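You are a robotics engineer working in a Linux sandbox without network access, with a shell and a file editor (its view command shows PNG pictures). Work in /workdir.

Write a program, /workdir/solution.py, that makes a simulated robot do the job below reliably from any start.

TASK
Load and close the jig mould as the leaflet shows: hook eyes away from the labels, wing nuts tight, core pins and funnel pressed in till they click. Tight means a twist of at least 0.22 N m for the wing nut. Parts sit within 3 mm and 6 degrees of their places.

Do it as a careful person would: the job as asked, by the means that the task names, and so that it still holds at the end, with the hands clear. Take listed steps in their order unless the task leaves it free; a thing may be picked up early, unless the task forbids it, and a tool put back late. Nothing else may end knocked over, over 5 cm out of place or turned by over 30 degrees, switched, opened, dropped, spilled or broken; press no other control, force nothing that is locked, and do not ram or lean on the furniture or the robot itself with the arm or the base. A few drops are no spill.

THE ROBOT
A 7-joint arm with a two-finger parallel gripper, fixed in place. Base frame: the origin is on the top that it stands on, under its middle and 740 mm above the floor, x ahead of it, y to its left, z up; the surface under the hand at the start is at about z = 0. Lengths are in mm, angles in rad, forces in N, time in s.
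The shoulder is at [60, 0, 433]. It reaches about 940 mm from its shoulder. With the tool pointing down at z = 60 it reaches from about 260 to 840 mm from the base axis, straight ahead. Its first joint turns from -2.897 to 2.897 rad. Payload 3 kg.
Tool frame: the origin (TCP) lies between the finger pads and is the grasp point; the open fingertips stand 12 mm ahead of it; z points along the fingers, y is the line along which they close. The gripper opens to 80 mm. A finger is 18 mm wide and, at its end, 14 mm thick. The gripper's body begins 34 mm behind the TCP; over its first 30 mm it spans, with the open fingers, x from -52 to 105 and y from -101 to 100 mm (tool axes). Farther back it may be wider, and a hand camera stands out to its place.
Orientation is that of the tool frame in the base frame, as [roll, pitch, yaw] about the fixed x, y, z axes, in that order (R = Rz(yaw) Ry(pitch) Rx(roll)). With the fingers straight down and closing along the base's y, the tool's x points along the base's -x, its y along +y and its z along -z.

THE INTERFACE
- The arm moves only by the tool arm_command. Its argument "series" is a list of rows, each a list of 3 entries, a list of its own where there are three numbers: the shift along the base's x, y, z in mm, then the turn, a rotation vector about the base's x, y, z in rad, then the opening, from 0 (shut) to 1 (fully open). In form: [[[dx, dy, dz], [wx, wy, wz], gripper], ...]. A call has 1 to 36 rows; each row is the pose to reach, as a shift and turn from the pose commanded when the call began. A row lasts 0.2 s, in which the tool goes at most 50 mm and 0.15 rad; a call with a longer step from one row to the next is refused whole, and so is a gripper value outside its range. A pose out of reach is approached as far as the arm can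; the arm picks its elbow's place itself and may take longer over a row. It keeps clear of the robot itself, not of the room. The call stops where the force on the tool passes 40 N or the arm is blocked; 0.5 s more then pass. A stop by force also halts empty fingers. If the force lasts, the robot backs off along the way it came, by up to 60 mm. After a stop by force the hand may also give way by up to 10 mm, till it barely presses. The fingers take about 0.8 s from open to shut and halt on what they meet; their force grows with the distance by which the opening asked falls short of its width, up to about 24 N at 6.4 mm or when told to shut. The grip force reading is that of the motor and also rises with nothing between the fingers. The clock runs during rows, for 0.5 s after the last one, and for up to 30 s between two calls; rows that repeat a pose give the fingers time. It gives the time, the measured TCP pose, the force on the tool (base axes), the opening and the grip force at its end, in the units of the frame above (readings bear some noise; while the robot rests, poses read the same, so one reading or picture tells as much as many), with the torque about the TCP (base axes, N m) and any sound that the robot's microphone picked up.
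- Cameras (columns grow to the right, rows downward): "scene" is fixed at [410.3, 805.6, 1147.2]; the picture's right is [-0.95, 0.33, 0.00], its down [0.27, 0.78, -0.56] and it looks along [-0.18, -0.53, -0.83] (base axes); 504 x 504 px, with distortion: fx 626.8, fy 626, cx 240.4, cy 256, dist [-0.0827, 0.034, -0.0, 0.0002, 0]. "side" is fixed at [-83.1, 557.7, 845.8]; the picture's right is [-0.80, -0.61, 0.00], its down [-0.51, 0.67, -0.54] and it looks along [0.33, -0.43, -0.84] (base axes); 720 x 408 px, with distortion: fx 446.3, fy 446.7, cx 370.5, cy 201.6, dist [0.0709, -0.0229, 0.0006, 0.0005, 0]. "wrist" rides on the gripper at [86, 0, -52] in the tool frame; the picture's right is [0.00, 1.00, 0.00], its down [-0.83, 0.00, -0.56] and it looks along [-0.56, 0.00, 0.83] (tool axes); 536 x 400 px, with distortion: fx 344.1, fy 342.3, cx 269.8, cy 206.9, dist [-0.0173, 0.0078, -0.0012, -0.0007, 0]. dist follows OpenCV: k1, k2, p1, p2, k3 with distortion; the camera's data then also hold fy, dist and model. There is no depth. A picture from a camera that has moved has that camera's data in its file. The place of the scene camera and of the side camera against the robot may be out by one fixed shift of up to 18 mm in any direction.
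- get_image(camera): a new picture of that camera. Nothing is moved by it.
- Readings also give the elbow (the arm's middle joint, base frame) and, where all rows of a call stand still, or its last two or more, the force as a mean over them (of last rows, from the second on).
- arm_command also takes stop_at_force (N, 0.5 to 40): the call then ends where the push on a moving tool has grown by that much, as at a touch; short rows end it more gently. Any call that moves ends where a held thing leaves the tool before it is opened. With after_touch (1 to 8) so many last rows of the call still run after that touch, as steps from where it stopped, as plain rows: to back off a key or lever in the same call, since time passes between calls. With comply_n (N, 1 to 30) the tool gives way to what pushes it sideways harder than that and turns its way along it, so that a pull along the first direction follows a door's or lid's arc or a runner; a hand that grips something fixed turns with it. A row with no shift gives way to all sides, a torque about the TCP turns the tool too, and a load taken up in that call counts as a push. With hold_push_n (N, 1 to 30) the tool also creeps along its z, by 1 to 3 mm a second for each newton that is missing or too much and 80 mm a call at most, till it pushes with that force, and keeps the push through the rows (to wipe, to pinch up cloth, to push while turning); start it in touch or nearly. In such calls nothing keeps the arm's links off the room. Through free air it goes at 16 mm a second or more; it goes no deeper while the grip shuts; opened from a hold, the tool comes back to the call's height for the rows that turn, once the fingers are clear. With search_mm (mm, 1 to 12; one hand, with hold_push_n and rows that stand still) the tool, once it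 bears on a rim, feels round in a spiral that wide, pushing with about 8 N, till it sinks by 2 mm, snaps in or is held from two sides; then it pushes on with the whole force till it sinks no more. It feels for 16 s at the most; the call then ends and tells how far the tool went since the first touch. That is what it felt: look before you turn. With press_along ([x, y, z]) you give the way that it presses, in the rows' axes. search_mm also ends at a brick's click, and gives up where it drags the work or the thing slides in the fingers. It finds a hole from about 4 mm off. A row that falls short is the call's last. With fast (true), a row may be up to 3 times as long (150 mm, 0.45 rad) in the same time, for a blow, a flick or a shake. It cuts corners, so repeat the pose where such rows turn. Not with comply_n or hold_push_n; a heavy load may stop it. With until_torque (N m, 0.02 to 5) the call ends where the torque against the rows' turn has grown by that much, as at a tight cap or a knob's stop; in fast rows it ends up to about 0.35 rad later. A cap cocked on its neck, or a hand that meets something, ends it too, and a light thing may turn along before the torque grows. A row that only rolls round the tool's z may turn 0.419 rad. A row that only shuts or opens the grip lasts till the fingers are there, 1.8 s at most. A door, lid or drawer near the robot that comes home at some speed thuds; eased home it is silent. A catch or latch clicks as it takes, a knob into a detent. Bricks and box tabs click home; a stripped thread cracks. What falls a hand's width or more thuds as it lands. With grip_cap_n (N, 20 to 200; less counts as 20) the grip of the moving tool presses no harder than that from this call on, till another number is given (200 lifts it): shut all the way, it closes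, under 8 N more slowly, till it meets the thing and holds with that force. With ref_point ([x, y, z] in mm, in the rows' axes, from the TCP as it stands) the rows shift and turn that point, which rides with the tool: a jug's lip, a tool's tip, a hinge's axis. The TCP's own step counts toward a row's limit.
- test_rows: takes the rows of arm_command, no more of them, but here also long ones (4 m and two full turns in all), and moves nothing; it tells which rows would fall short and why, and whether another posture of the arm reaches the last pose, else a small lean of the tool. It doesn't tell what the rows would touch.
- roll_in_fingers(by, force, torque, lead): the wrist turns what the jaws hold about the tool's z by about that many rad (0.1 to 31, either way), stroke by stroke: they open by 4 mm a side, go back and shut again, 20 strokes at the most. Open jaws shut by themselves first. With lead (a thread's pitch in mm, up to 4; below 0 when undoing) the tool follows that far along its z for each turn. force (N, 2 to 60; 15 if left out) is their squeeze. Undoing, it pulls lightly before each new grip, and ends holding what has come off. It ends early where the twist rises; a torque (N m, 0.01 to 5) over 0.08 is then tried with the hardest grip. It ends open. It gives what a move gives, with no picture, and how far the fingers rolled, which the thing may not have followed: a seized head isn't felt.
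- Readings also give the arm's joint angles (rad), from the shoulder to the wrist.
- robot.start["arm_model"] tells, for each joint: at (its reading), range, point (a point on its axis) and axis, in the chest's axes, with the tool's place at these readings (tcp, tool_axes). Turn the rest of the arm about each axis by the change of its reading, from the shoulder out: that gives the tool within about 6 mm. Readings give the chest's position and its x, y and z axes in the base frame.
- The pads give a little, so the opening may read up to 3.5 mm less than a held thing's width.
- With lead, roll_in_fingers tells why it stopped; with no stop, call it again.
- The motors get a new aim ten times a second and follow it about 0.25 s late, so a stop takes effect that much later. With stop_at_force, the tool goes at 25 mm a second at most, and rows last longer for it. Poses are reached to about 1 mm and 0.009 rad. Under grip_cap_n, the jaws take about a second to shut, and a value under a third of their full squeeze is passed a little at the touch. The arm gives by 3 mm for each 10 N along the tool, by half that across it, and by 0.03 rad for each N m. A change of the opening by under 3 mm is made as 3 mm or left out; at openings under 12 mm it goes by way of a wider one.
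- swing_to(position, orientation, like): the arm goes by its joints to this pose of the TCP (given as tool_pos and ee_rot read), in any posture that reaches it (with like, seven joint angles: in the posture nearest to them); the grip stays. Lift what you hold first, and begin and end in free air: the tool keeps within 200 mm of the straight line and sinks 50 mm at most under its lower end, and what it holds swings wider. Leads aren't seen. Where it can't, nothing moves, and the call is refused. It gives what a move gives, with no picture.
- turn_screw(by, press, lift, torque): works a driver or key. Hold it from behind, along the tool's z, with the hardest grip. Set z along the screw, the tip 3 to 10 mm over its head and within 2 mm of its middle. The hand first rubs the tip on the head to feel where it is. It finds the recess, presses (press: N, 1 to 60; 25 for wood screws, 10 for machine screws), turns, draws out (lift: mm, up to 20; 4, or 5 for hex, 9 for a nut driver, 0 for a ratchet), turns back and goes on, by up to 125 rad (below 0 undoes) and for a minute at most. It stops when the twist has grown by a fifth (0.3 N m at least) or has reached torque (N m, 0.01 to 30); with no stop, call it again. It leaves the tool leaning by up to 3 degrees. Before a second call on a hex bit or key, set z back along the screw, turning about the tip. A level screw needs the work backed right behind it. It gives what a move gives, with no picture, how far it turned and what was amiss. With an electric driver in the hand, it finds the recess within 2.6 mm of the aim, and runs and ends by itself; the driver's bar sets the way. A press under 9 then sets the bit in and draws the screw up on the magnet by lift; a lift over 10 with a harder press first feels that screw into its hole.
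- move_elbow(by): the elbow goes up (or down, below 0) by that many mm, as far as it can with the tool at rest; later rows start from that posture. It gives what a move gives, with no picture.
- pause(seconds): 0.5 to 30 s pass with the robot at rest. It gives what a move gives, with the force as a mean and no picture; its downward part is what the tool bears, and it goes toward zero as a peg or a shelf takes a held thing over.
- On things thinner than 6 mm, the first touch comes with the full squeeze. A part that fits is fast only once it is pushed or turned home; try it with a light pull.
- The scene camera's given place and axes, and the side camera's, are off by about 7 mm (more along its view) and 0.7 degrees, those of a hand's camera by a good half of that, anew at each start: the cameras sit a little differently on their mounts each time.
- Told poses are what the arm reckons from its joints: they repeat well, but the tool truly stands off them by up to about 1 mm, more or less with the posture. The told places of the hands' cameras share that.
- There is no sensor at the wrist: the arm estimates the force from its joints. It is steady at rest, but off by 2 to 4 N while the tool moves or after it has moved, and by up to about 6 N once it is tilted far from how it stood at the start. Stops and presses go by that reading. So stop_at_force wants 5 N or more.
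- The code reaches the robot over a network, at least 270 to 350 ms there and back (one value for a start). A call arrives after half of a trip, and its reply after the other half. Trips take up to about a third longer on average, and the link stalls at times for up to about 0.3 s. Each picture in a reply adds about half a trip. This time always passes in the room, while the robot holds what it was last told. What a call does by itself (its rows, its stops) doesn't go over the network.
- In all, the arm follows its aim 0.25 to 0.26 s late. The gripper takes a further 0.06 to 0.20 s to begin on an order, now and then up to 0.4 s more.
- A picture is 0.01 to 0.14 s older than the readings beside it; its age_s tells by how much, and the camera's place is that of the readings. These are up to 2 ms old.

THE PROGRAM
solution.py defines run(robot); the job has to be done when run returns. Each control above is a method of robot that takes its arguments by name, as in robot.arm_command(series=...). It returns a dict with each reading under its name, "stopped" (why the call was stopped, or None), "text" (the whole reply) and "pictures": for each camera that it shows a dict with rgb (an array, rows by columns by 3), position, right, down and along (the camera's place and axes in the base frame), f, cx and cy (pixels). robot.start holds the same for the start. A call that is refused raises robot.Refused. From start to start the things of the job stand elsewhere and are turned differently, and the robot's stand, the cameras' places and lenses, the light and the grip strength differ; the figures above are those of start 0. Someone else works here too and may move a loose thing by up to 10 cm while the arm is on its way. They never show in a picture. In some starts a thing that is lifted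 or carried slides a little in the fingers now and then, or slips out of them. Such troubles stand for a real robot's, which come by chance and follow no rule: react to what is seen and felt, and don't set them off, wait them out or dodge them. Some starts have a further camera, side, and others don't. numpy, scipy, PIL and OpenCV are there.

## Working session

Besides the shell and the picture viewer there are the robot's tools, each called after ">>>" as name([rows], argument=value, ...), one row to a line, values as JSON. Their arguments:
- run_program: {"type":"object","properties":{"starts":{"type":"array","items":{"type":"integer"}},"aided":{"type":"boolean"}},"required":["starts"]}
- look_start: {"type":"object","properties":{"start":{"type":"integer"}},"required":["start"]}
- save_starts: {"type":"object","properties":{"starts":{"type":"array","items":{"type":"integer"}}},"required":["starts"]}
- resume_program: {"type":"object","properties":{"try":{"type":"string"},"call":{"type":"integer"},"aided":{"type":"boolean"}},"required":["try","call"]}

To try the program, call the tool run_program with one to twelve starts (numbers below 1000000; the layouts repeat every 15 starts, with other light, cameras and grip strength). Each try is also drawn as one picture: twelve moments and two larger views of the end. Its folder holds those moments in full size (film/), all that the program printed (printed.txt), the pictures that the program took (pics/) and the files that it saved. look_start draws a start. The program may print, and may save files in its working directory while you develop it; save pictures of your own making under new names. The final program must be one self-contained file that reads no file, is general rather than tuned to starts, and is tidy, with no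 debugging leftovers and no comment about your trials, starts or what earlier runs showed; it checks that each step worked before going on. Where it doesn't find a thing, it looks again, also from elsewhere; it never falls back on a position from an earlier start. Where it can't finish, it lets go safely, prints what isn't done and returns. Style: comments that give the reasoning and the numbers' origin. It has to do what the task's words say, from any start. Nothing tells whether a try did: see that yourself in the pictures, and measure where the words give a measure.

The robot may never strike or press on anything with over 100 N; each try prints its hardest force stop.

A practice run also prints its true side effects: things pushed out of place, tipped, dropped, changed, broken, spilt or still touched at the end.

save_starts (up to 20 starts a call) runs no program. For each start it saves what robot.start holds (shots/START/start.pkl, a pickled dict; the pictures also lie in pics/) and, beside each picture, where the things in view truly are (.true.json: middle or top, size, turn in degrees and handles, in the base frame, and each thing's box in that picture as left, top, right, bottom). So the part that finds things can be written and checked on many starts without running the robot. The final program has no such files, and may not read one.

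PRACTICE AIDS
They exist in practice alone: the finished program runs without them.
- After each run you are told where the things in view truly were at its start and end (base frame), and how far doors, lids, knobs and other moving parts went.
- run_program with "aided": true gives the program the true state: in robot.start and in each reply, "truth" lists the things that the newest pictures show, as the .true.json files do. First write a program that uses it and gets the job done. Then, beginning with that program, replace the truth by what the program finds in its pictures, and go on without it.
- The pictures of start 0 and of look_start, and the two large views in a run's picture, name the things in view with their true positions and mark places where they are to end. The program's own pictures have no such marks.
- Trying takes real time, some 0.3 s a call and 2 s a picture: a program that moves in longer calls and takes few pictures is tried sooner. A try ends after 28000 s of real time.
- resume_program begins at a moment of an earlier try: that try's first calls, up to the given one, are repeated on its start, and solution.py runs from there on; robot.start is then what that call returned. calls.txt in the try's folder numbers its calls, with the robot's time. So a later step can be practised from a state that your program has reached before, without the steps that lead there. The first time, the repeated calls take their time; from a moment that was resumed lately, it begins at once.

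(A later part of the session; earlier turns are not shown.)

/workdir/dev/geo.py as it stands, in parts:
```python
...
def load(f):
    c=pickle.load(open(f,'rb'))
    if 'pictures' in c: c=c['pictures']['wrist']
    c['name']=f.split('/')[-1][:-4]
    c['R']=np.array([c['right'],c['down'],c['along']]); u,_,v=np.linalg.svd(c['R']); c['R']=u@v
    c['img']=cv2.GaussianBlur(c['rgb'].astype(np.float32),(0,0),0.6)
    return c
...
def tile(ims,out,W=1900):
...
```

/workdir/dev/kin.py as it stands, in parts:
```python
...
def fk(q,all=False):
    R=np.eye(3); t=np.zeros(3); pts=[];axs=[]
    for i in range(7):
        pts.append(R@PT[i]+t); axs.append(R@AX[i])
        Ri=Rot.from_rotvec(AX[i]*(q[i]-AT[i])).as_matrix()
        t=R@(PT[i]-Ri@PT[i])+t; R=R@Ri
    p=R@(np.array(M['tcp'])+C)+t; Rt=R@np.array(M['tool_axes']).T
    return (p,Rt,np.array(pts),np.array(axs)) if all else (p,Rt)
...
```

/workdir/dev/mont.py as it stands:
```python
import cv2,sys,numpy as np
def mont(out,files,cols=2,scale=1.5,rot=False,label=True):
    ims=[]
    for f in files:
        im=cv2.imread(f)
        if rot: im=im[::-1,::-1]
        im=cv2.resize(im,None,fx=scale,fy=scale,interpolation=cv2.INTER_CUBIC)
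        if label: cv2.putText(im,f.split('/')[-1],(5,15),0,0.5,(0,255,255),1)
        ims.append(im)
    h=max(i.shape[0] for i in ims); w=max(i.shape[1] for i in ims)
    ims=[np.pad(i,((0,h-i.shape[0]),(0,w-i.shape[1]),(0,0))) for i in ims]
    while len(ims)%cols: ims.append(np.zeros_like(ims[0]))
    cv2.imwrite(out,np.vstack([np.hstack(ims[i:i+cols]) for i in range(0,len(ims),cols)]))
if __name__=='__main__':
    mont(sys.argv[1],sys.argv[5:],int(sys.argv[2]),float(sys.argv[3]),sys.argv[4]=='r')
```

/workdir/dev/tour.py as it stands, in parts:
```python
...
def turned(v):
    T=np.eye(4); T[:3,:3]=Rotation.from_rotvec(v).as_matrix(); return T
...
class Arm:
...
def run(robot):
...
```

>>> run_program(starts=[15], aided=true)

```text
start 15: the program crashed; ended at 48 s after 26 calls; force stops 0; side effects: none; picture: runs/026_start15/film.png
truly, at the start (base frame, mm): mould base middle [245.0, 65.0, 32.0], turned -90.0 degrees; cavity insert middle [176.0, 350.0, 9.0], turned -70.0 degrees; heavy jig hook middle [206.0, -156.0, 19.0], turned -107.0 degrees; cavity insert middle [388.0, 281.0, 9.0], turned -69.0 degrees; heavy jig hook middle [192.0, -202.0, 19.0], turned -107.0 degrees; cavity insert middle [433.0, 347.0, 9.0], turned -102.0 degrees; heavy jig hook middle [178.0, -248.0, 19.0], turned -107.0 degrees; cavity insert middle [162.0, 242.0, 9.0], turned -67.0 degrees; heavy jig hook middle [165.0, -294.0, 19.0], turned -107.0 degrees; dowel pin middle [358.0, -174.0, 27.0], turned -85.0 degrees; dowel pin middle [361.0, -222.0, 27.0], turned -85.0 degrees; mould cover middle [421.0, 62.0, 16.0], turned -87.0 degrees; thick washer middle [190.0, 421.0, 4.0], turned -96.0 degrees; thick washer middle [256.0, 437.0, 4.0], turned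 -118.0 degrees; wing nut middle [314.0, 334.0, 11.0], turned -49.0 degrees; wing nut middle [335.0, 413.0, 11.0], turned -106.0 degrees
truly, at the end (base frame, mm): mould base middle [245.0, 65.0, 32.0], turned -90.0 degrees; cavity insert middle [176.0, 350.0, 9.0], turned -70.0 degrees; heavy jig hook middle [206.0, -156.0, 19.0], turned -107.0 degrees; cavity insert middle [388.0, 281.0, 9.0], turned -69.0 degrees; heavy jig hook middle [192.0, -202.0, 19.0], turned -107.0 degrees; cavity insert middle [433.0, 347.0, 9.0], turned -102.0 degrees; heavy jig hook middle [178.0, -248.0, 19.0], turned -107.0 degrees; cavity insert middle [162.0, 242.0, 9.0], turned -67.0 degrees; heavy jig hook middle [165.0, -294.0, 19.0], turned -107.0 degrees; dowel pin middle [358.0, -174.0, 27.0], turned -85.0 degrees; dowel pin middle [361.0, -222.0, 27.0], turned -85.0 degrees; mould cover middle [421.0, 62.0, 16.0], turned -87.0 degrees; thick washer middle [190.0, 421.0, 4.0], turned -96.0 degrees; thick washer middle [256.0, 437.0, 4.0], turned -118.0 degrees; wing nut middle [314.0, 334.0, 11.0], turned -49.0 degrees; wing nut middle [335.0, 413.0, 11.0], turned -106.0 degrees
SHORT [285.  65. 150.] time_s: 47.7
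tool_pos: [299.5, 72.8, 150.8]
ee_rot: [-3.138, -0.004, 0.002]
force: [1.3, 1.2, -0.6]
torque: [-0.07, 0.14, 0.06]
width: 80.1
gripper_force: 0.0
joint angles: [-0.386, 0.098, 0.342, 3.033, -1.154, 0.031, -2.035]
elbow: [171.2, -14.9, 739.9]
out of reach, approached as far as the arm can: row 2 (row 2: the arm would meet the robot's body; short by 16.0 mm and 0.0 rad)
joints allow a turn about the tool's z of: [4.014, -0.175]
chest position: [-0.1, 0.1, 432.9]
chest axes: [[1.0, 0.0, 0.0], [0.0, 1.0, 0.0], [0.0, 0.0, 1.0]]
Traceback (most recent call last):
  File "solution.py", line 58, in run
    a.g=w/80; a.go(hand(*(B@[x,y,z,1])[:3],yaw+dy),hold=5 if k in(4,5,6) else 0); a.shot(f'b{k}')
              ~~~~^^^^^^^^^^^^^^^^^^^^^^^^^^^^^^^^^^^^^^^^^^^^^^^^^^^^^^^^^^^^^^
  File "solution.py", line 32, in go
    print('SHORT',s.aim[:3,3],s.last['text'][:900]); s.aim=s.at; raise RuntimeError
                                                                 ^^^^^^^^^^^^^^^^^^
RuntimeError
```

```bash
cd /workdir; cat > dev/ctl.py <<'E'
import sys; sys.path.insert(0,'/workdir/dev')
import numpy as np, pickle, glob
from kin import fk, RG
from scipy.spatial.transform import Rotation as Rot
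import tour
np.set_printoptions(precision=2,suppress=True,linewidth=170)
def step(q,T,W=np.ones(7)):
    for it in range(3):
        p,R,P,A=fk(q,True)
        J=np.r_[np.cross(A,p-P).T/1000,A.T]; e=np.r_[(T[:3,3]-p)/1000,Rot.from_matrix(T[:3,:3]@R.T).as_rotvec()]
        JW=J*W; q=np.clip(q+W*(JW.T@np.linalg.solve(JW@JW.T+1e-6*np.eye(6),e)),RG[:,0],RG[:,1])
    return q
class Fake:
    def __init__(s,st): s.start=st; s.q=np.array(st['joint angles']); s.T=np.eye(4); s.T[:3,3]=st['tool_pos']; s.T[:3,:3]=Rot.from_euler('xyz',st['ee_rot']).as_matrix(); s.n=0
    def arm_command(s,series,**k):
        for d,w,g in series:
            T=tour.turned(w)@s.T; T[:3,3]=s.T[:3,3]+d; s.q=step(s.q,T)
        s.T=T
        return {'tool_pos':T[:3,3],'ee_rot':Rot.from_matrix(T[:3,:3]).as_euler('xyz'),'joint angles':s.q,'stopped':None,'width':80,'time_s':0}
if __name__=='__main__':
    st=pickle.load(open('shots/0/start.pkl','rb')); st['truth']=[dict(name='mould base',centre=[245,65,32],yaw=-90)]
    F=Fake(st)
    def shot(a,name):
        try: c=pickle.load(open(f'runs/026_start15/{name}.pkl','rb'))['q']
        except: c=None
        print(name,F.q,c); return []
    tour.Arm.shot=shot; tour.EXP=False; tour.run(F)
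E
python3 dev/ctl.py; python3 - <<'E'
import pickle,cv2,glob
for f in glob.glob('/workdir/runs/026*/*.pkl'):
    cv2.imwrite(f[:-4]+'.png',pickle.load(open(f,'rb'))['rgb'][:,:,::-1])
E
python3 dev/mont.py view/m_w.png 4 0.9 n runs/026*/{t,z}?.png
```

```text
t0 [-1.51  0.15 -0.06  2.08  0.01  1.5  -0.01] [-0.84, 0.213, -0.764, 2.079, 0.113, 1.511, -0.105]
t1 [-1.19  0.16  0.24  2.08 -0.03  1.5   0.03] [-0.506, 0.175, -0.469, 2.077, 0.059, 1.508, -0.056]
t2 [-0.87  0.18  0.54  2.08 -0.07  1.5   0.07] [-0.185, 0.154, -0.171, 2.084, 0.021, 1.499, -0.019]
t3 [-0.53  0.22  0.83  2.08 -0.12  1.51  0.12] [0.133, 0.157, 0.131, 2.079, -0.014, 1.506, 0.012]
t4 [-0.15  0.31  1.08  2.08 -0.21  1.53  0.2 ] [0.456, 0.168, 0.433, 2.082, -0.054, 1.503, 0.049]
z0 [ 0.08  0.37  1.2   2.18 -0.27  1.45  0.25] [-0.532, -0.077, -0.51, 2.452, -0.031, 1.349, 0.03]
z1 [ 0.07  0.59  0.92  1.81 -0.35  1.59  0.29] [-0.335, 0.093, -0.316, 2.257, 0.021, 1.395, -0.019]
z2 [-0.56  0.2   0.75  2.17 -0.11  1.42  0.1 ] [0.082, 0.152, 0.089, 2.171, -0.01, 1.414, 0.01]
z3 [-1.    0.1   0.35  2.26 -0.03  1.39  0.03] [0.497, 0.417, 0.407, 1.824, -0.129, 1.531, 0.101]
z4 [-1.2  -0.06  0.16  2.45  0.01  1.35 -0.01] [0.644, 0.166, 0.602, 2.19, -0.08, 1.408, 0.072]
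b0 [-0.98  0.15  0.85  3.03 -1.44  0.11 -1.85] None
b1 [-0.69  0.52  0.83  2.87 -1.81  0.38 -1.25] None
b2 [-1.    0.37  0.47  2.91 -2.09  0.19 -1.6 ] None
b3 [-0.91  0.55  0.67  2.92 -2.14  0.4  -1.28] None
b4 [-0.85  0.49  0.66  2.84 -1.9   0.31 -1.48] None
b5 [-0.85  0.49  0.66  2.84 -1.9   0.31 -1.48] None
b6 [-0.66  0.35  0.79  2.89 -1.59  0.25 -2.15] None
b7 [-1.03  0.27  0.57  2.95 -1.79  0.15 -1.13] None
[-1.03  0.27  0.57  2.95 -1.79  0.15 -1.13] 0
```

View /workdir/view/m_w.png

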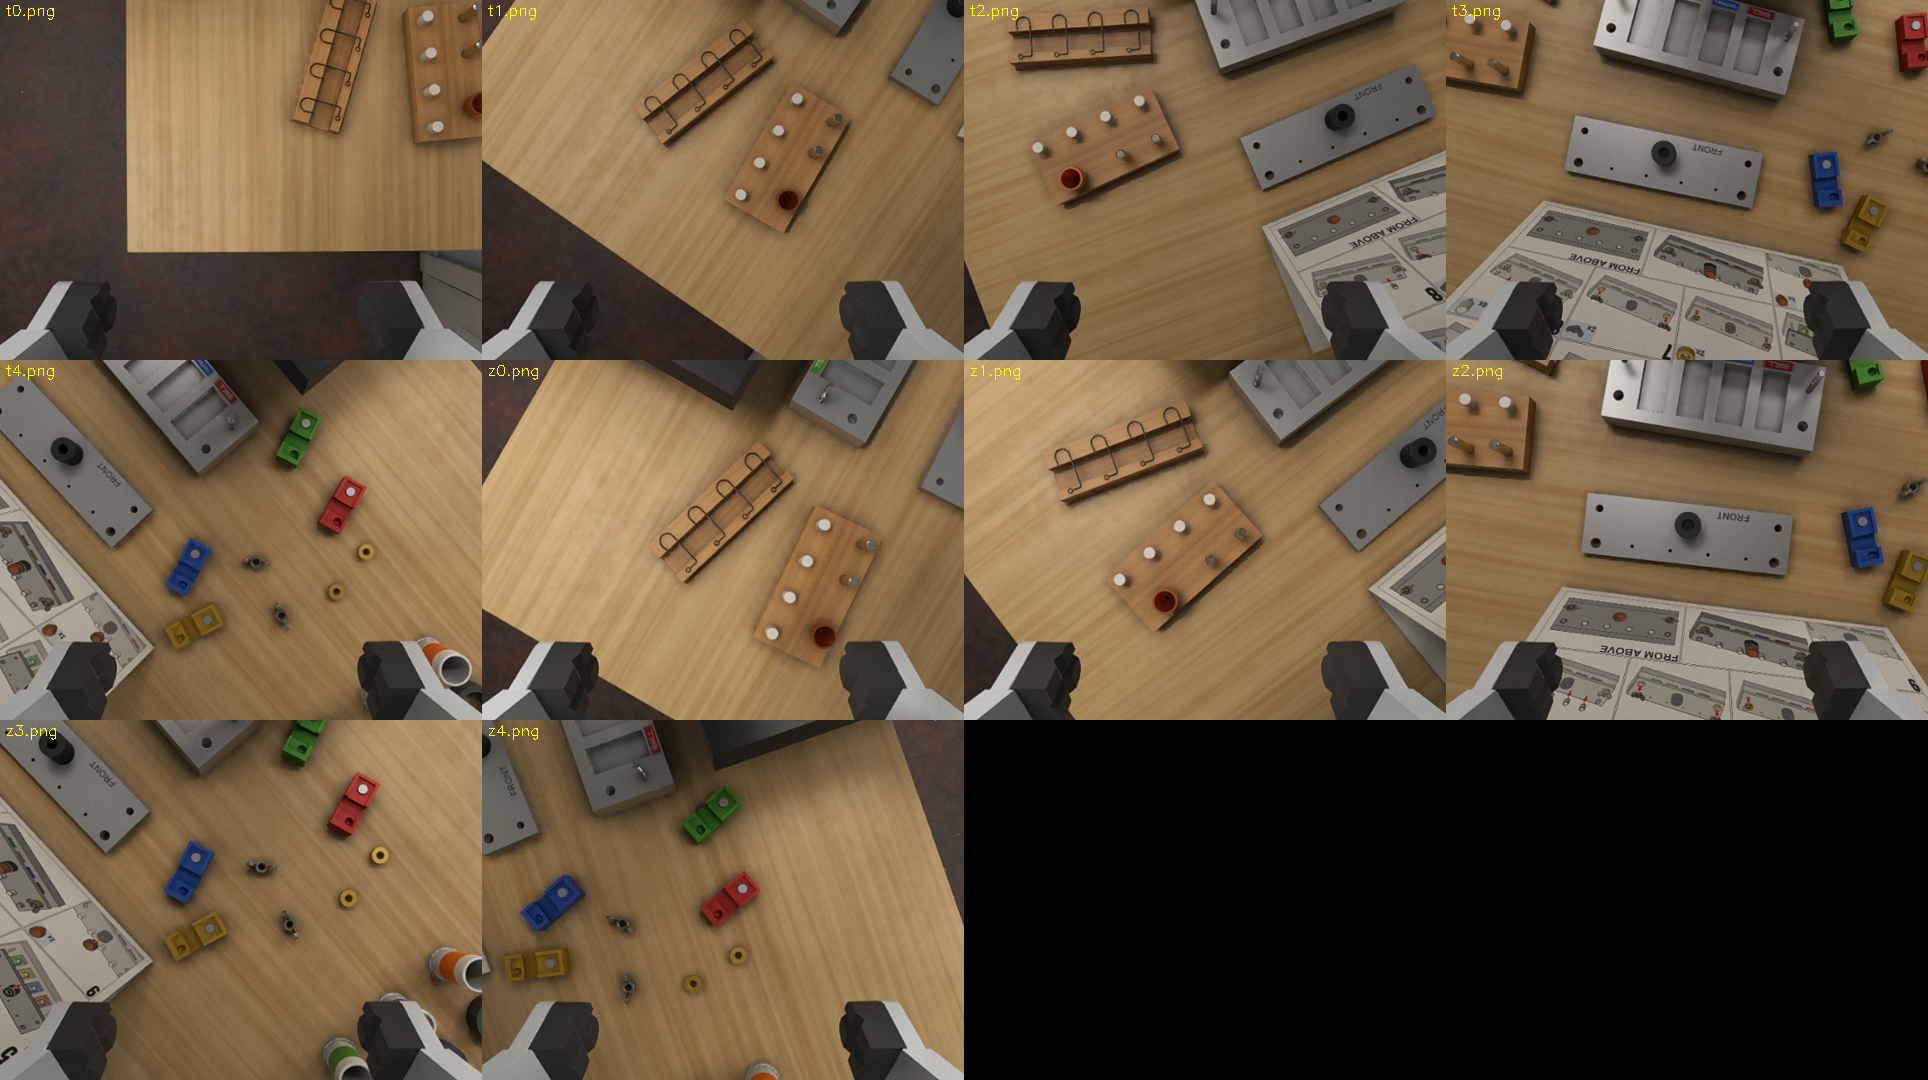

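>>> save_starts(starts=[15])

```text
shots/15: start.pkl, pics/000_scene.true.json, pics/000_wrist.true.json, pics/000_side.true.json
```

```bash
cd /workdir; sed -i 's#shots/0/start.pkl#shots/15/start.pkl#' dev/ctl.py; python3 dev/ctl.py
```

```text
t4 [ 0.46  0.17  0.43  2.08 -0.05  1.5   0.05] [0.456, 0.168, 0.433, 2.082, -0.054, 1.503, 0.049]
t3 [ 0.13  0.16  0.13  2.08 -0.02  1.5   0.01] [0.133, 0.157, 0.131, 2.079, -0.014, 1.506, 0.012]
t2 [-0.19  0.16 -0.17  2.08  0.02  1.5  -0.02] [-0.185, 0.154, -0.171, 2.084, 0.021, 1.499, -0.019]
t1 [-0.51  0.17 -0.47  2.08  0.06  1.5  -0.06] [-0.506, 0.175, -0.469, 2.077, 0.059, 1.508, -0.056]
t0 [-0.84  0.21 -0.76  2.08  0.11  1.51 -0.1 ] [-0.84, 0.213, -0.764, 2.079, 0.113, 1.511, -0.105]
z0 [-0.53 -0.07 -0.51  2.45 -0.03  1.35  0.03] [-0.532, -0.077, -0.51, 2.452, -0.031, 1.349, 0.03]
z1 [-0.33  0.09 -0.32  2.26  0.02  1.39 -0.02] [-0.335, 0.093, -0.316, 2.257, 0.021, 1.395, -0.019]
z2 [ 0.08  0.15  0.09  2.17 -0.01  1.41  0.01] [0.082, 0.152, 0.089, 2.171, -0.01, 1.414, 0.01]
z3 [ 0.5   0.42  0.41  1.82 -0.13  1.53  0.11] [0.497, 0.417, 0.407, 1.824, -0.129, 1.531, 0.101]
z4 [ 0.64  0.17  0.6   2.19 -0.08  1.41  0.07] [0.644, 0.166, 0.602, 2.19, -0.08, 1.408, 0.072]
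b0 [-0.38  0.09  0.28  3.04 -1.31  0.03 -1.93] None
b1 [-0.11  0.36  0.34  2.83 -1.84  0.12 -1.09] None
b2 [-0.46  0.34  0.07  2.82 -2.36  0.03 -1.17] None
b3 [-0.44  0.45  0.35  2.85 -2.29  0.2  -0.95] None
b4 [-0.28  0.4   0.19  2.79 -2.02  0.08 -1.22] None
b5 [-0.28  0.4   0.19  2.79 -2.02  0.08 -1.22] None
b6 [ 0.07  0.24  0.13  2.9  -1.48  0.03 -2.18] None
b7 [-0.35  0.24 -0.04  2.9  -1.9  -0.01 -0.93] None
[-0.35  0.24 -0.04  2.9  -1.9  -0.01 -0.93] 0
```

```bash
cd /workdir; cat > src/a_geometry.py <<'E'
"""Load and close the jig mould.

The leaflet's order is kept: inserts, hooks, dowels, cover, washers, wing nuts, core pins, funnel.

Everything is measured with the wrist camera, by fitting the edges of the parts' shapes to its
pictures. A part is measured from close by before it is gripped, then again in the fingers together
with the mould, and a third time in its place after it was let go. Lengths are in mm, angles in rad,
forces in N. A pose is a 4 x 4 matrix in the robot's base frame unless its name says otherwise.
"""
import itertools

import cv2
import numpy as np
from scipy.ndimage import map_coordinates
from scipy.spatial.transform import Rotation

PI = np.pi
inverse = np.linalg.inv


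class Trouble(Exception):
    """A step did not work out; the caller may try it again or give up."""


# ----------------------------------------------------------------------------------------------
# Poses and boxes
# ----------------------------------------------------------------------------------------------

DOWN = np.diag([-1.0, 1.0, -1.0, 1.0])  # the tool with its fingers down and its camera towards -x
AXIS = np.array([60.0, 0.0])  # where the arm's first joint stands


def pose(x=0.0, y=0.0, z=0.0, yaw=0.0):
    c, s = np.cos(yaw), np.sin(yaw)
    return np.array([[c, -s, 0, x], [s, c, 0, y], [0, 0, 1, z], [0, 0, 0, 1.0]])


def turn(vector):
    """The pose that turns by a rotation vector."""
    result = np.eye(4)
    result[:3, :3] = cv2.Rodrigues(np.array(vector, float))[0]
    return result


def hand(x, y, z, yaw, lean=0.0):
    """A tool pose; at yaw 0 the camera is on the -x side, and a lean over 0 lifts the camera."""
    return pose(x, y, z, yaw) @ DOWN @ turn([0, lean, 0])


def shifted(place, x=0.0, y=0.0, z=0.0):
    """The pose moved along the base's axes."""
    return pose(x, y, z) @ place


def at_height(place, z):
    return shifted(place, z=z - place[2, 3])


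def spun(place, angle):
    """The pose turned about the upright through its own origin."""
    return pose(*place[:3, 3], angle) @ pose(*-place[:3, 3]) @ place


def apply(place, points):
    return np.asarray(points, float) @ place[:3, :3].T + place[:3, 3]


def yaw_of(place):
    """The heading, taken from the y axis, which a lean of the hand leaves level."""
    return np.arctan2(-place[0, 1], place[1, 1])


def tilt_of(place):
    return np.arccos(min(1.0, abs(place[2, 2])))


def turn_between(a, b):
    return Rotation.from_matrix(b[:3, :3] @ a[:3, :3].T).as_rotvec()


def distance(a, b):
    return np.linalg.norm(a[:3, 3] - b[:3, 3])


def wrapped(angle):
    return (angle + PI) % (2 * PI) - PI


def unit(vectors):
    vectors = np.asarray(vectors, float)
    return vectors / np.maximum(np.linalg.norm(vectors, axis=-1, keepdims=True), 1e-9)


def between(start, path, step, step_angle=0.13):
    """Poses along straight lines through the path, at most step mm and step_angle rad apart."""
    poses = []
    for end in path:
        spin, shift = turn_between(start, end), end[:3, 3] - start[:3, 3]
        count = int(np.ceil(max(np.linalg.norm(shift) / step, np.linalg.norm(spin) / step_angle, 1)))
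        for share in np.arange(1, count + 1) / count:
            poses.append(turn(spin * share) @ start)
            poses[-1][:3, 3] = start[:3, 3] + shift * share
        start = end
    return poses


def to_polar(place):
    """Radius and azimuth about the arm's axis, height, yaw, and the tilt about the tool's x and y."""
    x, y = place[:2, 3] - AXIS
    tipping = np.cross([0, 0, -1.0], place[:3, 2])
    tipping = unit(tipping) * np.arccos(np.clip(-place[2, 2], -1, 1))
    upright = turn(-tipping) @ place
    return np.r_[np.hypot(x, y), np.arctan2(y, x), place[2, 3], yaw_of(upright), (tipping @ upright[:3, :3])[:2]]


def from_polar(values):
    radius, azimuth, z, yaw, roll, lean = values
    x, y = AXIS + radius * np.array([np.cos(azimuth), np.sin(azimuth)])
    return pose(x, y, z, yaw) @ DOWN @ turn([roll, lean, 0])


def arc(start, end):
    """Poses between two polar ones: the way leads round the robot, not through it."""
    change = np.abs(end - start)
    length = np.linalg.norm([change[0], change[1] * max(start[0], end[0]), change[2]])
    count = int(np.ceil(max(length / 40, np.linalg.norm(change[3:]) / 0.12, 1)))
    return [from_polar(start + (end - start) * k / count) for k in range(1, count + 1)]


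def boxes(*spans):
    """Boxes from (x0, x1, y0, y1, z0, z1), each as four rows: middle, then three half edges."""
    spans = np.array(spans, float).reshape(-1, 3, 2)
    return np.concatenate([spans.mean(2)[:, None], np.diff(spans) / 2 * np.eye(3)], 1)


def moved(place, solids):
    result = solids @ place[:3, :3].T
    result[:, 0] += place[:3, 3]
    return result


def gap(first, second):
    """The least distance between two sets of boxes (a lower bound, by separating axes)."""
    if not len(first) or not len(second):
        return np.inf
    sizes = [np.linalg.norm(solids[:, 1:], axis=(1, 2)) for solids in (first, second)]
    rough = np.linalg.norm(first[:, None, 0] - second[None, :, 0], axis=2) - sizes[0][:, None] - sizes[1]
    i, j = np.nonzero(rough <= max(rough.min(), 30))
    a, b = first[i], second[j]
    axes = unit(np.concatenate([a[:, 1:], b[:, 1:], np.cross(a[:, 1:, None], b[:, None, 1:]).reshape(-1, 9, 3)], 1))
    reach = np.abs(axes @ np.concatenate([a[:, 1:], b[:, 1:]], 1).transpose(0, 2, 1)).sum(2)
    apart = np.abs(np.einsum("nak,nk->na", axes, a[:, 0] - b[:, 0])) - reach
    return np.where(reach > 1e-3, apart, -np.inf).max(1).min()


E
cat > src/d_arm.py <<'E'
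# ----------------------------------------------------------------------------------------------
# The arm
# ----------------------------------------------------------------------------------------------

class Chain:
    """The arm's joints. The controller follows a path with the least joint motion, and so does this."""

    def __init__(self, start):
        model, chest = start["arm_model"], np.array(start["chest position"])
        self.zero = np.array(model["at"])
        self.low, self.high = np.array(model["range"]).T
        self.points, self.axes = np.array(model["point"]) + chest, unit(model["axis"])
        self.tcp, self.tool = np.array(model["tcp"]) + chest, np.array(model["tool_axes"]).T

    def forward(self, joints):
        """For each posture: the tool's place and axes, the Jacobian (m, rad) and the joints' places."""
        rotation, shift = np.tile(np.eye(3), (len(joints), 1, 1)), np.zeros((len(joints), 3))
        points, axes = [], []
        for point, axis, angle in zip(self.points, self.axes, (joints - self.zero).T):
            points.append(rotation @ point + shift)
            axes.append(rotation @ axis)
            rotation = rotation @ Rotation.from_rotvec(angle[:, None] * axis).as_matrix()
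            shift = points[-1] - rotation @ point
        tcp, points, axes = rotation @ self.tcp + shift, np.stack(points, 1), np.stack(axes, 1)
        jacobian = np.concatenate([np.cross(axes, tcp[:, None] - points) / 1000, axes], 2).transpose(0, 2, 1)
        return tcp, rotation @ self.tool, jacobian, points

    def follow(self, joints, path):
        """The postures at the path's end and the worst strain on the way, for each first posture."""
        joints = np.atleast_2d(joints).astype(float)
        worst = np.zeros(len(joints))
        for place in path:
            for _ in range(2):
                tcp, rotation, jacobian, points = self.forward(joints)
                spin = Rotation.from_matrix(place[:3, :3] @ rotation.transpose(0, 2, 1)).as_rotvec()
                error = np.c_[(place[:3, 3] - tcp) / 1000, spin]
                across = jacobian.transpose(0, 2, 1)
                joints = joints + (across @ np.linalg.solve(jacobian @ across + 1e-5 * np.eye(6), error[..., None]))[..., 0]
            worst = np.maximum(worst, self.strain(joints, points) + 9 * (np.abs(error).max(1) > 0.015))
        return joints, worst

    def strain(self, joints, points):
        """0 for an easy posture, 1 and more with a joint at its end or the elbow swung down low."""
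        room = np.minimum(joints - self.low, self.high - joints) - 0.03
        wanted = np.array([0.4, 0.3, 0.4, 0.15, 0.3, 0.2, 0.4])
        return np.maximum((1 - room / wanted).clip(0).max(1) ** 2, (620 - points[:, 3, 2]).clip(0) ** 2 / 220 ** 2)

    def alternatives(self, joints, place):
        """Two chains of postures, one each way, that leave the tool where it is."""
        postures = np.array([joints, joints], float)
        way = np.array([[1.0], [-1.0]]) * np.linalg.svd(self.forward(postures[:1])[2])[2][0, -1]
        chains, alive = ([], []), [True, True]
        for _ in range(40):
            free = np.linalg.svd(self.forward(postures)[2])[2][:, -1]
            way = free * np.sign((free * way).sum(1, keepdims=True))
            postures, strain = self.follow(postures + 0.15 * way, [place])
            for side in (0, 1):
                alive[side] = alive[side] and strain[side] < 1
                if alive[side]:
                    chains[side].append(postures[side])
        return chains


class Arm:
    """Moves the tool, and keeps track of the commanded pose, from which the rows of a call count."""

    def __init__(self, robot):
        self.robot, self.chain, self.reading = robot, Chain(robot.start), robot.start
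        self.aim, self.opening = self.place, min(80.0, self.width)

    @property
    def place(self):
        result = pose(*self.reading["tool_pos"])
        result[:3, :3] = Rotation.from_euler("xyz", self.reading["ee_rot"]).as_matrix()
        return result

    @property
    def width(self):
        return self.reading["width"]

    @property
    def joints(self):
        return np.array(self.reading["joint angles"])

    def rows(self, poses):
        rows, last = [], np.zeros(3)
        for place in poses:
            spin = turn_between(self.aim, place)
            last = min((spin, spin - 2 * PI * unit(spin)), key=lambda v: np.linalg.norm(v - last))
            rows.append([(place[:3, 3] - self.aim[:3, 3]).tolist(), last.tolist(), self.opening / 80])
        return rows

    def reaches(self, path):
        """Ask the robot whether it can follow the path from where it stands."""
        poses = between(self.aim, path, 45)
        stride = len(poses) // 36 + 1
        reply = self.robot.test_rows(series=self.rows(poses[::-stride][::-1]))
        return "would fall short" not in reply["text"]

    def go(self, *path, step=40):
        """Move through free air, step mm in each row of 0.2 s."""
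        poses = between(self.aim, path, step)
        for first in range(0, len(poses), 22):  # 22 rows stay under half a turn
            part = poses[first:first + 22]
            self.reading = self.robot.arm_command(series=self.rows(part))
            self.aim = part[-1]
            if self.reading["stopped"] or "out of reach" in self.reading["text"] or distance(self.place, self.aim) > 5:
                self.aim = self.place
                raise Trouble("the arm did not get there: " + (self.reading["stopped"] or "out of reach"))

    def grip(self, opening):
        self.opening = float(np.clip(opening, 0, 80))
        self.reading = self.robot.arm_command(series=self.rows([self.aim]))
        return self.width

    def swing(self, postures):
        """Go through other postures at the same tool pose, in steps that keep the tool within 5 mm."""
        angles = Rotation.from_matrix(self.aim[:3, :3]).as_euler("xyz")
        for posture in postures[::-5][::-1]:
            try:
                self.reading = self.robot.swing_to(position=self.aim[:3, 3].tolist(), orientation=angles.tolist(),
                                                   like=posture.tolist())
            except self.robot.Refused:
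                return

    def routes(self, start, joints, goal, then, clear):
        """Ways from start to goal after which the poses `then` are in reach, the easiest first.

        Each is (cost, first leg, change of posture, second leg, last posture). Close to its column the
        arm must hold its wrist outwards, far away inwards; about 320 mm out the forearm is upright and
        either is possible, so the posture is changed there.
        """
        here, there = to_polar(start), to_polar(goal)
        rest = between(goal, then, 40)
        found = []
        for way in (0, 1):
            change = wrapped(there[3] - here[3])
            there[3] = here[3] + change - way * 2 * PI * np.sign(change)
            effort = 0.05 * abs(there[3] - here[3])
            direct = arc(here, there)
            if clear(direct):
                end, strain = self.chain.follow(joints, direct + rest)
                found.append((strain[0] + effort, strain[0], direct, [], [], end[0]))
                if found[-1][0] < 0.3:
                    break
            middle = np.r_[320, (here + there)[1:4] / 2, 0, 0]
            first, second = arc(here, middle), arc(middle, there)
            halfway, first_strain = self.chain.follow(joints, first)
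            if first_strain[0] < 1 and clear(first + second):
                chains = self.chain.alternatives(halfway[0], first[-1])
                swings = [[]] + [chain[:k + 1] for chain in chains for k in range(1, len(chain), 2)]
                ends, strains = self.chain.follow([(swing or halfway)[-1] for swing in swings], second + rest)
                for swing, end, strain in zip(swings, ends, np.maximum(strains, first_strain[0] / 2)):
                    found.append((strain + effort + 0.2 + 0.004 * len(swing), strain, first, swing, second, end))
        return [route[:1] + route[2:] for route in sorted(found, key=lambda route: route[0]) if route[1] < 1]

    def travel(self, goal, then, clear, step=40):
        """Take the easiest route that the robot itself finds in reach."""
        for _ in range(2):
            for _, first, swing, second, _ in self.routes(self.aim, self.joints, goal, then, clear)[:6]:
                if self.reaches(first + ([] if swing else second + list(then))):
                    self.go(*first, step=step)
                    self.swing(swing)
                    if swing and not self.reaches(second + list(then)):
                        break
                    return self.go(*second, step=step)
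            else:
                break
        raise Trouble("no way to that pose")


E
cat > dev/t_tour.py <<'E'
import pickle
np.set_printoptions(precision=2,suppress=True,linewidth=170)
def shot(a,name):
    r=a.robot.get_image(camera='wrist'); c=r['pictures']['wrist']
    c.update(tool_pos=a.reading['tool_pos'],ee_rot=a.reading['ee_rot'],q=a.joints,width=a.width,truth=r.get('truth'))
    pickle.dump(c,open(name+'.pkl','wb')); return r.get('truth') or []
LEAN=0.595
def run(robot):
    a=Arm(robot); ok=lambda p:True
    sw=a.swing
    def swing(P):
        if P: q=a.joints; t=a.reading['time_s']; sw(P); print('swing',q,a.joints,P[-1],round(a.reading['time_s']-t,1),a.place[:3,3]-a.aim[:3,3])
    a.swing=swing
    a.go(at_height(a.aim,350))
    az0=to_polar(a.aim)[1]; azs=np.radians([-90,-55,-20,15,50]); tr=list(robot.start['truth'])
    for k in (range(5) if az0<-.35 else range(4,-1,-1)):
        a.travel(from_polar([365,azs[k],340,azs[k],0,LEAN]),[],ok); tr+=shot(a,f't{k}')
    b=[t for t in tr if t['name']=='mould base'][0]; B=pose(*b['centre'][:2],0,np.radians(b['yaw']))
    for k,(x,y) in list(enumerate([(-290,-60),(-290,120),(0,190),(280,100),(280,-60)]))[::1 if az0<-.35 else -1]:
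        r,az=to_polar(B@pose(x,y))[:2]
        a.travel(from_polar([max(r,300)+42,az,310,az,0,LEAN]),[],ok); shot(a,f'z{k}')
    r,az=to_polar(B)[:2]; yaw=np.radians(b['yaw'])+(1.5*PI if r<300 else .5*PI); sg=1 if r<300 else -1
    a.travel(from_polar([330,az,300,az,0,0]),[],ok); a.go(at_height(a.aim,150))
    for k,(x,y,z,dy,w) in enumerate([(0,40,150,0,80),(-80,20,110,0,80),(80,20,110,0,80),(0,0,90,0,80),(0,50*sg,100,0,40),(0,50*sg,100,0,8),(-70,40,130,.7,80),(70,40,130,-.7,80)]):
        a.travel(hand(*(B@[x,y,z,1])[:3],yaw+dy),[],ok)
        if w!=a.opening: a.grip(w)
        shot(a,f'b{k}')
    print(a.joints,a.reading['time_s'])
    if EXP:
        err=lambda:np.r_[a.place[:3,3]-a.aim[:3,3],1000*turn_between(a.aim,a.place)]
        a.go(hand(*(B@[0,0,110,1])[:3],yaw)); print('0',err())
        def d(dx=0,dy=0,dz=0,dw=0,**kw):
            p=a.place; a.go(spun(shifted(a.aim,dx,dy,dz),dw),**kw); print((dx,dy,dz,dw),'mv',a.place[:3,3]-p[:3,3],np.round(1000*turn_between(p,a.place)),'err',err()[:3],err()[3:].round())
        d()
        for x in (.3,.3,.3,.6,-.6,1,-1.2): d(x)
        for y in (.3,.3,-.6,1.2): d(0,y)
        for k in range(3): d(dz=-3,step=1.5)
        for x,y in((.3,0),(0,.3),(-.5,.5)): d(x,y,-3,step=1.5)
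        for w in (.003,.003,.006,-.01): d(dw=w)
        for w in (.003,.003,-.006): d(0,0,2,w)
        for k in range(3): d(dz=10); d(dz=-10,step=2)
EXP=True
E
cat src/a_geometry.py src/d_arm.py dev/t_tour.py > solution.py
```

```text
(no output)
```

>>> run_program(starts=[15], aided=true)

```text
start 15: the program crashed; ended at 40 s after 34 calls; force stops 0; side effects: none; picture: runs/028_start15/film.png
truly, at the start (base frame, mm): mould base middle [245.0, 65.0, 32.0], turned -90.0 degrees; cavity insert middle [176.0, 350.0, 9.0], turned -70.0 degrees; heavy jig hook middle [206.0, -156.0, 19.0], turned -107.0 degrees; cavity insert middle [388.0, 281.0, 9.0], turned -69.0 degrees; heavy jig hook middle [192.0, -202.0, 19.0], turned -107.0 degrees; cavity insert middle [433.0, 347.0, 9.0], turned -102.0 degrees; heavy jig hook middle [178.0, -248.0, 19.0], turned -107.0 degrees; cavity insert middle [162.0, 242.0, 9.0], turned -67.0 degrees; heavy jig hook middle [165.0, -294.0, 19.0], turned -107.0 degrees; dowel pin middle [358.0, -174.0, 27.0], turned -85.0 degrees; dowel pin middle [361.0, -222.0, 27.0], turned -85.0 degrees; mould cover middle [421.0, 62.0, 16.0], turned -87.0 degrees; thick washer middle [190.0, 421.0, 4.0], turned -96.0 degrees; thick washer middle [256.0, 437.0, 4.0], turned -118.0 degrees; wing nut middle [314.0, 334.0, 11.0], turned -49.0 degrees; wing nut middle [335.0, 413.0, 11.0], turned -106.0 degrees
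truly, at the end (base frame, mm): mould base middle [245.0, 65.0, 32.0], turned -90.0 degrees; cavity insert middle [176.0, 350.0, 9.0], turned -70.0 degrees; heavy jig hook middle [206.0, -156.0, 19.0], turned -107.0 degrees; cavity insert middle [388.0, 281.0, 9.0], turned -69.0 degrees; heavy jig hook middle [192.0, -202.0, 19.0], turned -107.0 degrees; cavity insert middle [433.0, 347.0, 9.0], turned -102.0 degrees; heavy jig hook middle [178.0, -248.0, 19.0], turned -107.0 degrees; cavity insert middle [162.0, 242.0, 9.0], turned -67.0 degrees; heavy jig hook middle [165.0, -294.0, 19.0], turned -107.0 degrees; dowel pin middle [358.0, -174.0, 27.0], turned -85.0 degrees; dowel pin middle [361.0, -222.0, 27.0], turned -85.0 degrees; mould cover middle [421.0, 62.0, 16.0], turned -87.0 degrees; thick washer middle [190.0, 421.0, 4.0], turned -96.0 degrees; thick washer middle [256.0, 437.0, 4.0], turned -118.0 degrees; wing nut middle [314.0, 334.0, 11.0], turned -49.0 degrees; wing nut middle [335.0, 413.0, 11.0], turned -106.0 degrees
Traceback (most recent call last):
  File "solution.py", line 351, in run
    a.travel(hand(*(B@[x,y,z,1])[:3],yaw+dy),[],ok)
    ~~~~~~~~^^^^^^^^^^^^^^^^^^^^^^^^^^^^^^^^^^^^^^^
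  File "solution.py", line 324, in travel
    raise Trouble("no way to that pose")
<run_path>.Trouble: no way to that pose
```

```bash
cd /workdir; tail -8 runs/028*/calls.txt; cat > dev/t1.py <<'E'
import sys,pickle,time; sys.path.insert(0,'/workdir')
from solution import *
st=pickle.load(open('shots/15/start.pkl','rb'))
class R: start=st
a=Arm(R); c=pickle.load(open('runs/028_start15/z0.pkl','rb')); q=c['q']; print(q)
T=pose(*c['tool_pos']); T[:3,:3]=Rotation.from_euler('xyz',c['ee_rot']).as_matrix()
az=to_polar(pose(245,65))[1]
G=from_polar([330,az,300,az,0,0]); r=a.routes(T,q,G,[],lambda p:True); q=r[0][-1]; print(r[0][0],q)
q,s=a.chain.follow(q,between(G,[at_height(G,150)],40)); q=q[0]; print(q,s)
t=time.time(); r=a.routes(at_height(G,150),q,hand(285,65,150,PI),[],lambda p:True); print(time.time()-t)
for x in r[:8]: print(round(x[0],2),len(x[1]),len(x[2]),x[2][-1:],x[-1])
E
python3 dev/t1.py
```

```text
27 31.0 s arm_command
28 31.3 s get_image
29 31.7 s test_rows
30 34.4 s arm_command
31 34.8 s get_image
32 35.2 s test_rows
33 38.0 s arm_command
34 39.6 s arm_command
[ 0.66  0.17  0.59  2.18 -0.08  1.42  0.07]
0.17605263886845512 [ 0.21 -0.46  0.15  2.91  0.11  0.68 -0.08]
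[ 0.2   0.15  0.09  2.91 -0.18  0.08  0.13] [9.12]
0.10183119773864746
```

```bash
cd /workdir; cat >> dev/t1.py <<'E'
q=r0=a.routes(T,c['q'],G,[],lambda p:True)[0][-1]
for P in between(G,[at_height(G,150)],40):
    q,s=a.chain.follow(q,[P]); print(q,s,a.chain.forward(q)[0]-P[:3,3])
here=to_polar(at_height(G,150)); th=here.copy(); th[3]=PI
for P in arc(here,th):
    q,s=a.chain.follow(q,[P]); print(q,s,a.chain.forward(q)[0]-P[:3,3])
E
python3 dev/t1.py | tail -32
```

```text
[ 0.66  0.17  0.59  2.18 -0.08  1.42  0.07]
0.17605263886845512 [ 0.21 -0.46  0.15  2.91  0.11  0.68 -0.08]
[ 0.2   0.15  0.09  2.91 -0.18  0.08  0.13] [9.12]
0.12153387069702148
[[ 0.2  -0.33  0.16  2.94  0.1   0.53 -0.07]] [0.28] [[-0.   -0.   -0.02]]
[[ 0.19 -0.18  0.18  2.95  0.09  0.38 -0.06]] [0.35] [[-0.   -0.   -0.02]]
[[ 0.16 -0.02  0.19  2.94  0.02  0.22 -0.01]] [0.29] [[-0.01 -0.06 -0.01]]
[[ 0.2   0.15  0.09  2.91 -0.18  0.08  0.13]] [9.12] [[ 0.06 -0.22  0.14]]
[[ 0.17  0.15  0.11  2.91 -0.21  0.08  0.03]] [0.11] [[-0. -0.  0.]]
[[ 0.14  0.15  0.13  2.91 -0.24  0.09 -0.06]] [0.11] [[-0.  0. -0.]]
[[ 0.11  0.15  0.15  2.9  -0.27  0.09 -0.16]] [0.1] [[-0.  0. -0.]]
[[ 0.08  0.16  0.17  2.9  -0.3   0.09 -0.25]] [0.09] [[-0.  0. -0.]]
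[[ 0.06  0.16  0.19  2.9  -0.33  0.09 -0.35]] [0.09] [[-0.  0. -0.]]
[[ 0.03  0.16  0.21  2.9  -0.36  0.09 -0.44]] [0.08] [[-0.  0. -0.]]
[[-0.    0.16  0.23  2.9  -0.39  0.1  -0.54]] [0.07] [[-0.  0. -0.]]
[[-0.03  0.16  0.25  2.89 -0.42  0.1  -0.63]] [0.06] [[-0.  0. -0.]]
[[-0.06  0.16  0.27  2.89 -0.45  0.1  -0.73]] [0.06] [[-0.  0. -0.]]
[[-0.08  0.17  0.29  2.89 -0.48  0.1  -0.82]] [0.05] [[-0.  0. -0.]]
[[-0.11  0.17  0.31  2.89 -0.51  0.11 -0.92]] [0.04] [[-0.  0. -0.]]
[[-0.14  0.17  0.33  2.89 -0.54  0.11 -1.02]] [0.04] [[-0.  0. -0.]]
[[-0.16  0.17  0.35  2.88 -0.56  0.11 -1.12]] [0.03] [[-0.  0. -0.]]
[[-0.19  0.18  0.37  2.88 -0.59  0.12 -1.21]] [0.02] [[-0.  0. -0.]]
[[-0.22  0.18  0.39  2.88 -0.61  0.12 -1.31]] [0.02] [[-0.  0. -0.]]
[[-0.25  0.18  0.41  2.87 -0.64  0.12 -1.41]] [0.01] [[-0.  0. -0.]]
[[-0.27  0.19  0.43  2.87 -0.66  0.13 -1.51]] [0.01] [[-0.  0. -0.]]
[[-0.3   0.19  0.46  2.87 -0.69  0.13 -1.61]] [0.01] [[-0.  0. -0.]]
[[-0.33  0.19  0.48  2.87 -0.71  0.14 -1.71]] [0.] [[-0.  0. -0.]]
[[-0.35  0.2   0.5   2.86 -0.73  0.14 -1.81]] [0.] [[-0.  0. -0.]]
[[-0.38  0.2   0.52  2.86 -0.75  0.14 -1.91]] [0.] [[-0.  0. -0.]]
[[-0.4   0.2   0.54  2.86 -0.78  0.15 -2.01]] [0.] [[-0.  0. -0.]]
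[[-0.43  0.21  0.56  2.86 -0.8   0.15 -2.11]] [0.] [[-0.  0. -0.]]
[[-0.45  0.21  0.58  2.85 -0.82  0.16 -2.21]] [0.] [[-0.  0. -0.]]
```

```bash
cd /workdir; python3 - <<'E'
s=open('src/d_arm.py').read()
s=s.replace("for _ in range(2):\n                tcp, rotation","for _ in range(3):\n                tcp, rotation").replace("1e-5 * np.eye(6)","1e-4 * np.eye(6)").replace("np.r_[320,","np.r_[350,").replace("about 320 mm","about 350 mm")
open('src/d_arm.py','w').write(s)
E
cat src/a_geometry.py src/d_arm.py dev/t_tour.py > solution.py; python3 dev/t1.py | head -16
```

```text
[ 0.66  0.17  0.59  2.18 -0.08  1.42  0.07]
0.17601127950305423 [ 0.21 -0.46  0.15  2.91  0.11  0.68 -0.08]
[ 0.19  0.15  0.1   2.91 -0.17  0.08  0.12] [0.35]
0.14787817001342773
[[ 0.2  -0.33  0.16  2.94  0.1   0.53 -0.07]] [0.28] [[-0. -0. -0.]]
[[ 0.19 -0.18  0.18  2.95  0.09  0.38 -0.06]] [0.35] [[-0. -0. -0.]]
[[ 0.16 -0.02  0.19  2.94  0.02  0.22 -0.01]] [0.29] [[-0. -0. -0.]]
[[ 0.19  0.15  0.1   2.91 -0.17  0.08  0.12]] [0.12] [[-0.  0. -0.]]
[[ 0.17  0.15  0.11  2.91 -0.21  0.08  0.03]] [0.11] [[-0.  0. -0.]]
[[ 0.14  0.15  0.13  2.91 -0.24  0.09 -0.06]] [0.11] [[-0.  0. -0.]]
[[ 0.11  0.15  0.15  2.9  -0.27  0.09 -0.16]] [0.1] [[-0.  0. -0.]]
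[[ 0.08  0.16  0.17  2.9  -0.3   0.09 -0.25]] [0.09] [[-0.  0. -0.]]
[[ 0.06  0.16  0.19  2.9  -0.33  0.09 -0.35]] [0.09] [[-0.  0. -0.]]
[[ 0.03  0.16  0.21  2.9  -0.36  0.09 -0.44]] [0.08] [[-0.  0. -0.]]
[[ 0.    0.16  0.23  2.9  -0.39  0.1  -0.54]] [0.07] [[-0.  0. -0.]]
[[-0.03  0.16  0.25  2.89 -0.42  0.1  -0.63]] [0.06] [[-0.  0. -0.]]
```

```bash
cd /workdir; cat >> dev/t1.py <<'E'
print('----')
q=np.array([ 0.19,0.15,0.1,2.91,-0.17,0.08,0.12]); there=to_polar(hand(285,65,150,PI)); print(here,there)
for yw in (here[3],(here[3]+PI)/2):
    mid=np.r_[350,here[1],150,yw,0,0]; f=arc(here,mid); h,s=a.chain.follow(q,f); print(h,s)
    ch=a.chain.alternatives(h[0],f[-1]); there[3]=PI
    for c in ch:
        print(len(c))
        if c:
            e,s=a.chain.follow(c[::3],arc(mid,there))
            for x,y,z in zip(c[::3],e,s): print(x,y,z)
E
python3 dev/t1.py | sed -n '/----/,$p'
```

```text
----
[330.     0.34 150.     0.34   0.     0.  ] [234.2    0.28 150.     3.14   0.     0.  ]
[[ 0.19  0.18  0.11  2.85 -0.16  0.11  0.12]] [0.]
25
[ 0.11  0.18  0.16  2.85 -0.25  0.12  0.18] [-0.34  0.09  0.25  3.05 -1.31  0.02 -1.93] 1.6145433463272016
[-0.15  0.2   0.35  2.83 -0.51  0.14  0.37] [-0.63  0.11  0.52  3.04 -1.36  0.05 -1.89] 1.452525035348139
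[-0.41  0.24  0.56  2.8  -0.75  0.18  0.54] [-0.92  0.14  0.79  3.03 -1.42  0.1  -1.86] 1.3124573350804443
[-0.67  0.31  0.78  2.77 -0.97  0.26  0.7 ] [-1.2   0.21  1.05  3.02 -1.49  0.18 -1.82] 1.189525525262824
[-0.92  0.43  0.99  2.74 -1.18  0.38  0.84] [-1.43  0.35  1.23  3.02 -1.56  0.33 -1.81] 1.1307059632500776
[-1.13  0.64  1.15  2.72 -1.37  0.59  0.93] [-1.57  0.53  1.3   3.02 -1.63  0.51 -1.81] 1.159771701442481
[-1.27  0.91  1.26  2.71 -1.52  0.85  0.97] [-1.66  0.73  1.32  3.02 -1.69  0.7  -1.84] 1.2456325567907889
[-1.37  1.21  1.31  2.71 -1.65  1.14  0.97] [-1.74  0.94  1.31  3.03 -1.75  0.91 -1.87] 1.380001503470177
[-1.45  1.52  1.33  2.72 -1.77  1.42  0.93] [-1.81  1.15  1.28  3.04 -1.81  1.12 -1.92] 1.553874725542009
29
[ 0.27  0.18  0.05  2.85 -0.07  0.11  0.05] [-0.14  0.08  0.05  3.06 -1.26  0.   -1.97] 1.7552052189293659
[ 0.52  0.18 -0.13  2.85  0.2   0.12 -0.14] [ 0.25  0.08 -0.31  3.08 -1.14 -0.03 -2.06] 2.2496631188759277
[ 0.77  0.2  -0.31  2.83  0.46  0.14 -0.33] [ 0.64  0.04 -0.43  3.18 -0.21 -0.07 -2.72] 4.645967681153006
[ 1.03  0.23 -0.51  2.81  0.7   0.17 -0.51] [ 0.14  0.03  0.17  3.18  0.08 -0.07 -2.91] 4.738289086550697
[ 1.29  0.29 -0.73  2.78  0.93  0.24 -0.67] [ 0.48  0.08  0.15  3.07  1.2  -0.01 -3.71] 1.963668690906328
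[ 1.54  0.4  -0.94  2.75  1.14  0.35 -0.81] [ 1.03  0.1  -0.36  3.04  1.33  0.04 -3.81] 2.170178326968316
[ 1.76  0.59 -1.12  2.72  1.33  0.54 -0.92] [ 1.59  0.16 -0.89  3.03  1.44  0.12 -3.88] 2.7342283745195664
[ 1.92  0.85 -1.24  2.71  1.49  0.79 -0.97] [ 2.22  0.72 -1.32  3.02  1.68  0.7  -3.89] 2.790141915482642
[ 2.03  1.15 -1.3   2.71  1.62  1.08 -0.97] [ 2.39  1.2  -1.27  3.05  1.83  1.18 -3.79] 2.0568355841476738
[ 2.11  1.45 -1.33  2.72  1.75  1.36 -0.95] [ 2.55  1.59 -1.15  3.08  1.99  1.56 -3.67] 2.1214237110946033
[[-0.14  0.2   0.35  2.83 -0.51  0.14 -1.03]] [0.09]
21
[-0.23  0.21  0.42  2.82 -0.59  0.15 -0.97] [-0.43  0.09  0.33  3.04 -1.32  0.03 -1.92] 1.5656865244543186
[-0.49  0.26  0.63  2.79 -0.83  0.2  -0.8 ] [-0.75  0.12  0.63  3.03 -1.39  0.07 -1.88] 1.3923261366181594
[-0.75  0.34  0.85  2.76 -1.04  0.29 -0.65] [-1.07  0.17  0.93  3.02 -1.46  0.14 -1.84] 1.2420036727524484
[-0.99  0.49  1.05  2.73 -1.25  0.44 -0.53] [-1.39  0.31  1.2   3.02 -1.55  0.29 -1.81] 1.135081387567941
[-1.18  0.72  1.2   2.71 -1.42  0.67 -0.45] [-1.59  0.57  1.31  3.02 -1.64  0.55 -1.82] 1.1740764320050676
[-1.31  1.    1.28  2.71 -1.56  0.94 -0.43] [-1.7   0.83  1.32  3.03 -1.72  0.81 -1.85] 1.3094209466183435
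[-1.4   1.31  1.32  2.71 -1.69  1.23 -0.44] [-1.79  1.09  1.29  3.04 -1.79  1.06 -1.9 ] 1.501834187038218
33
[-0.06  0.19  0.29  2.84 -0.43  0.13 -1.09] [-0.2   0.09  0.11  3.05 -1.28  0.01 -1.96] 1.7146337614993419
[ 0.19  0.18  0.1   2.85 -0.16  0.11 -1.29] [ 0.22  0.08 -0.29  3.08 -1.15 -0.02 -2.05] 2.1593348126616863
[ 0.44  0.18 -0.07  2.85  0.11  0.11 -1.48] [ 0.68  0.04 -0.48  3.18 -0.25 -0.07 -2.7 ] 4.607176038108925
[ 0.68  0.19 -0.25  2.84  0.38  0.13 -1.67] [ 0.25  0.03  0.04  3.18  0.02 -0.08 -2.87] 4.751534503031724
[ 0.94  0.22 -0.45  2.82  0.63  0.16 -1.86] [ 0.09  0.08  0.51  3.1   1.03 -0.04 -3.57] 2.5694369967285846
[ 1.2   0.27 -0.66  2.79  0.86  0.21 -2.02] [ 0.75  0.09 -0.1   3.05  1.27  0.01 -3.76] 1.852528207269934
[ 1.46  0.36 -0.88  2.76  1.07  0.31 -2.17] [ 1.18  0.11 -0.51  3.04  1.36  0.05 -3.83] 2.326910231348158
[ 1.7   0.52 -1.07  2.73  1.27  0.47 -2.29] [ 1.64  0.17 -0.93  3.02  1.46  0.14 -3.89] 2.7848278933485218
[ 1.87  0.76 -1.21  2.71  1.44  0.71 -2.36] [ 2.15  0.56 -1.31  3.02  1.64  0.54 -3.91] 2.952151612275682
[ 2.    1.05 -1.29  2.71  1.58  0.98 -2.38] [ 2.32  1.   -1.31  3.04  1.77  0.97 -3.84] 2.4012337971544535
[ 2.09  1.35 -1.32  2.71  1.71  1.27 -2.36] [ 2.45  1.35 -1.24  3.06  1.88  1.32 -3.75] 1.7865325616307817
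```

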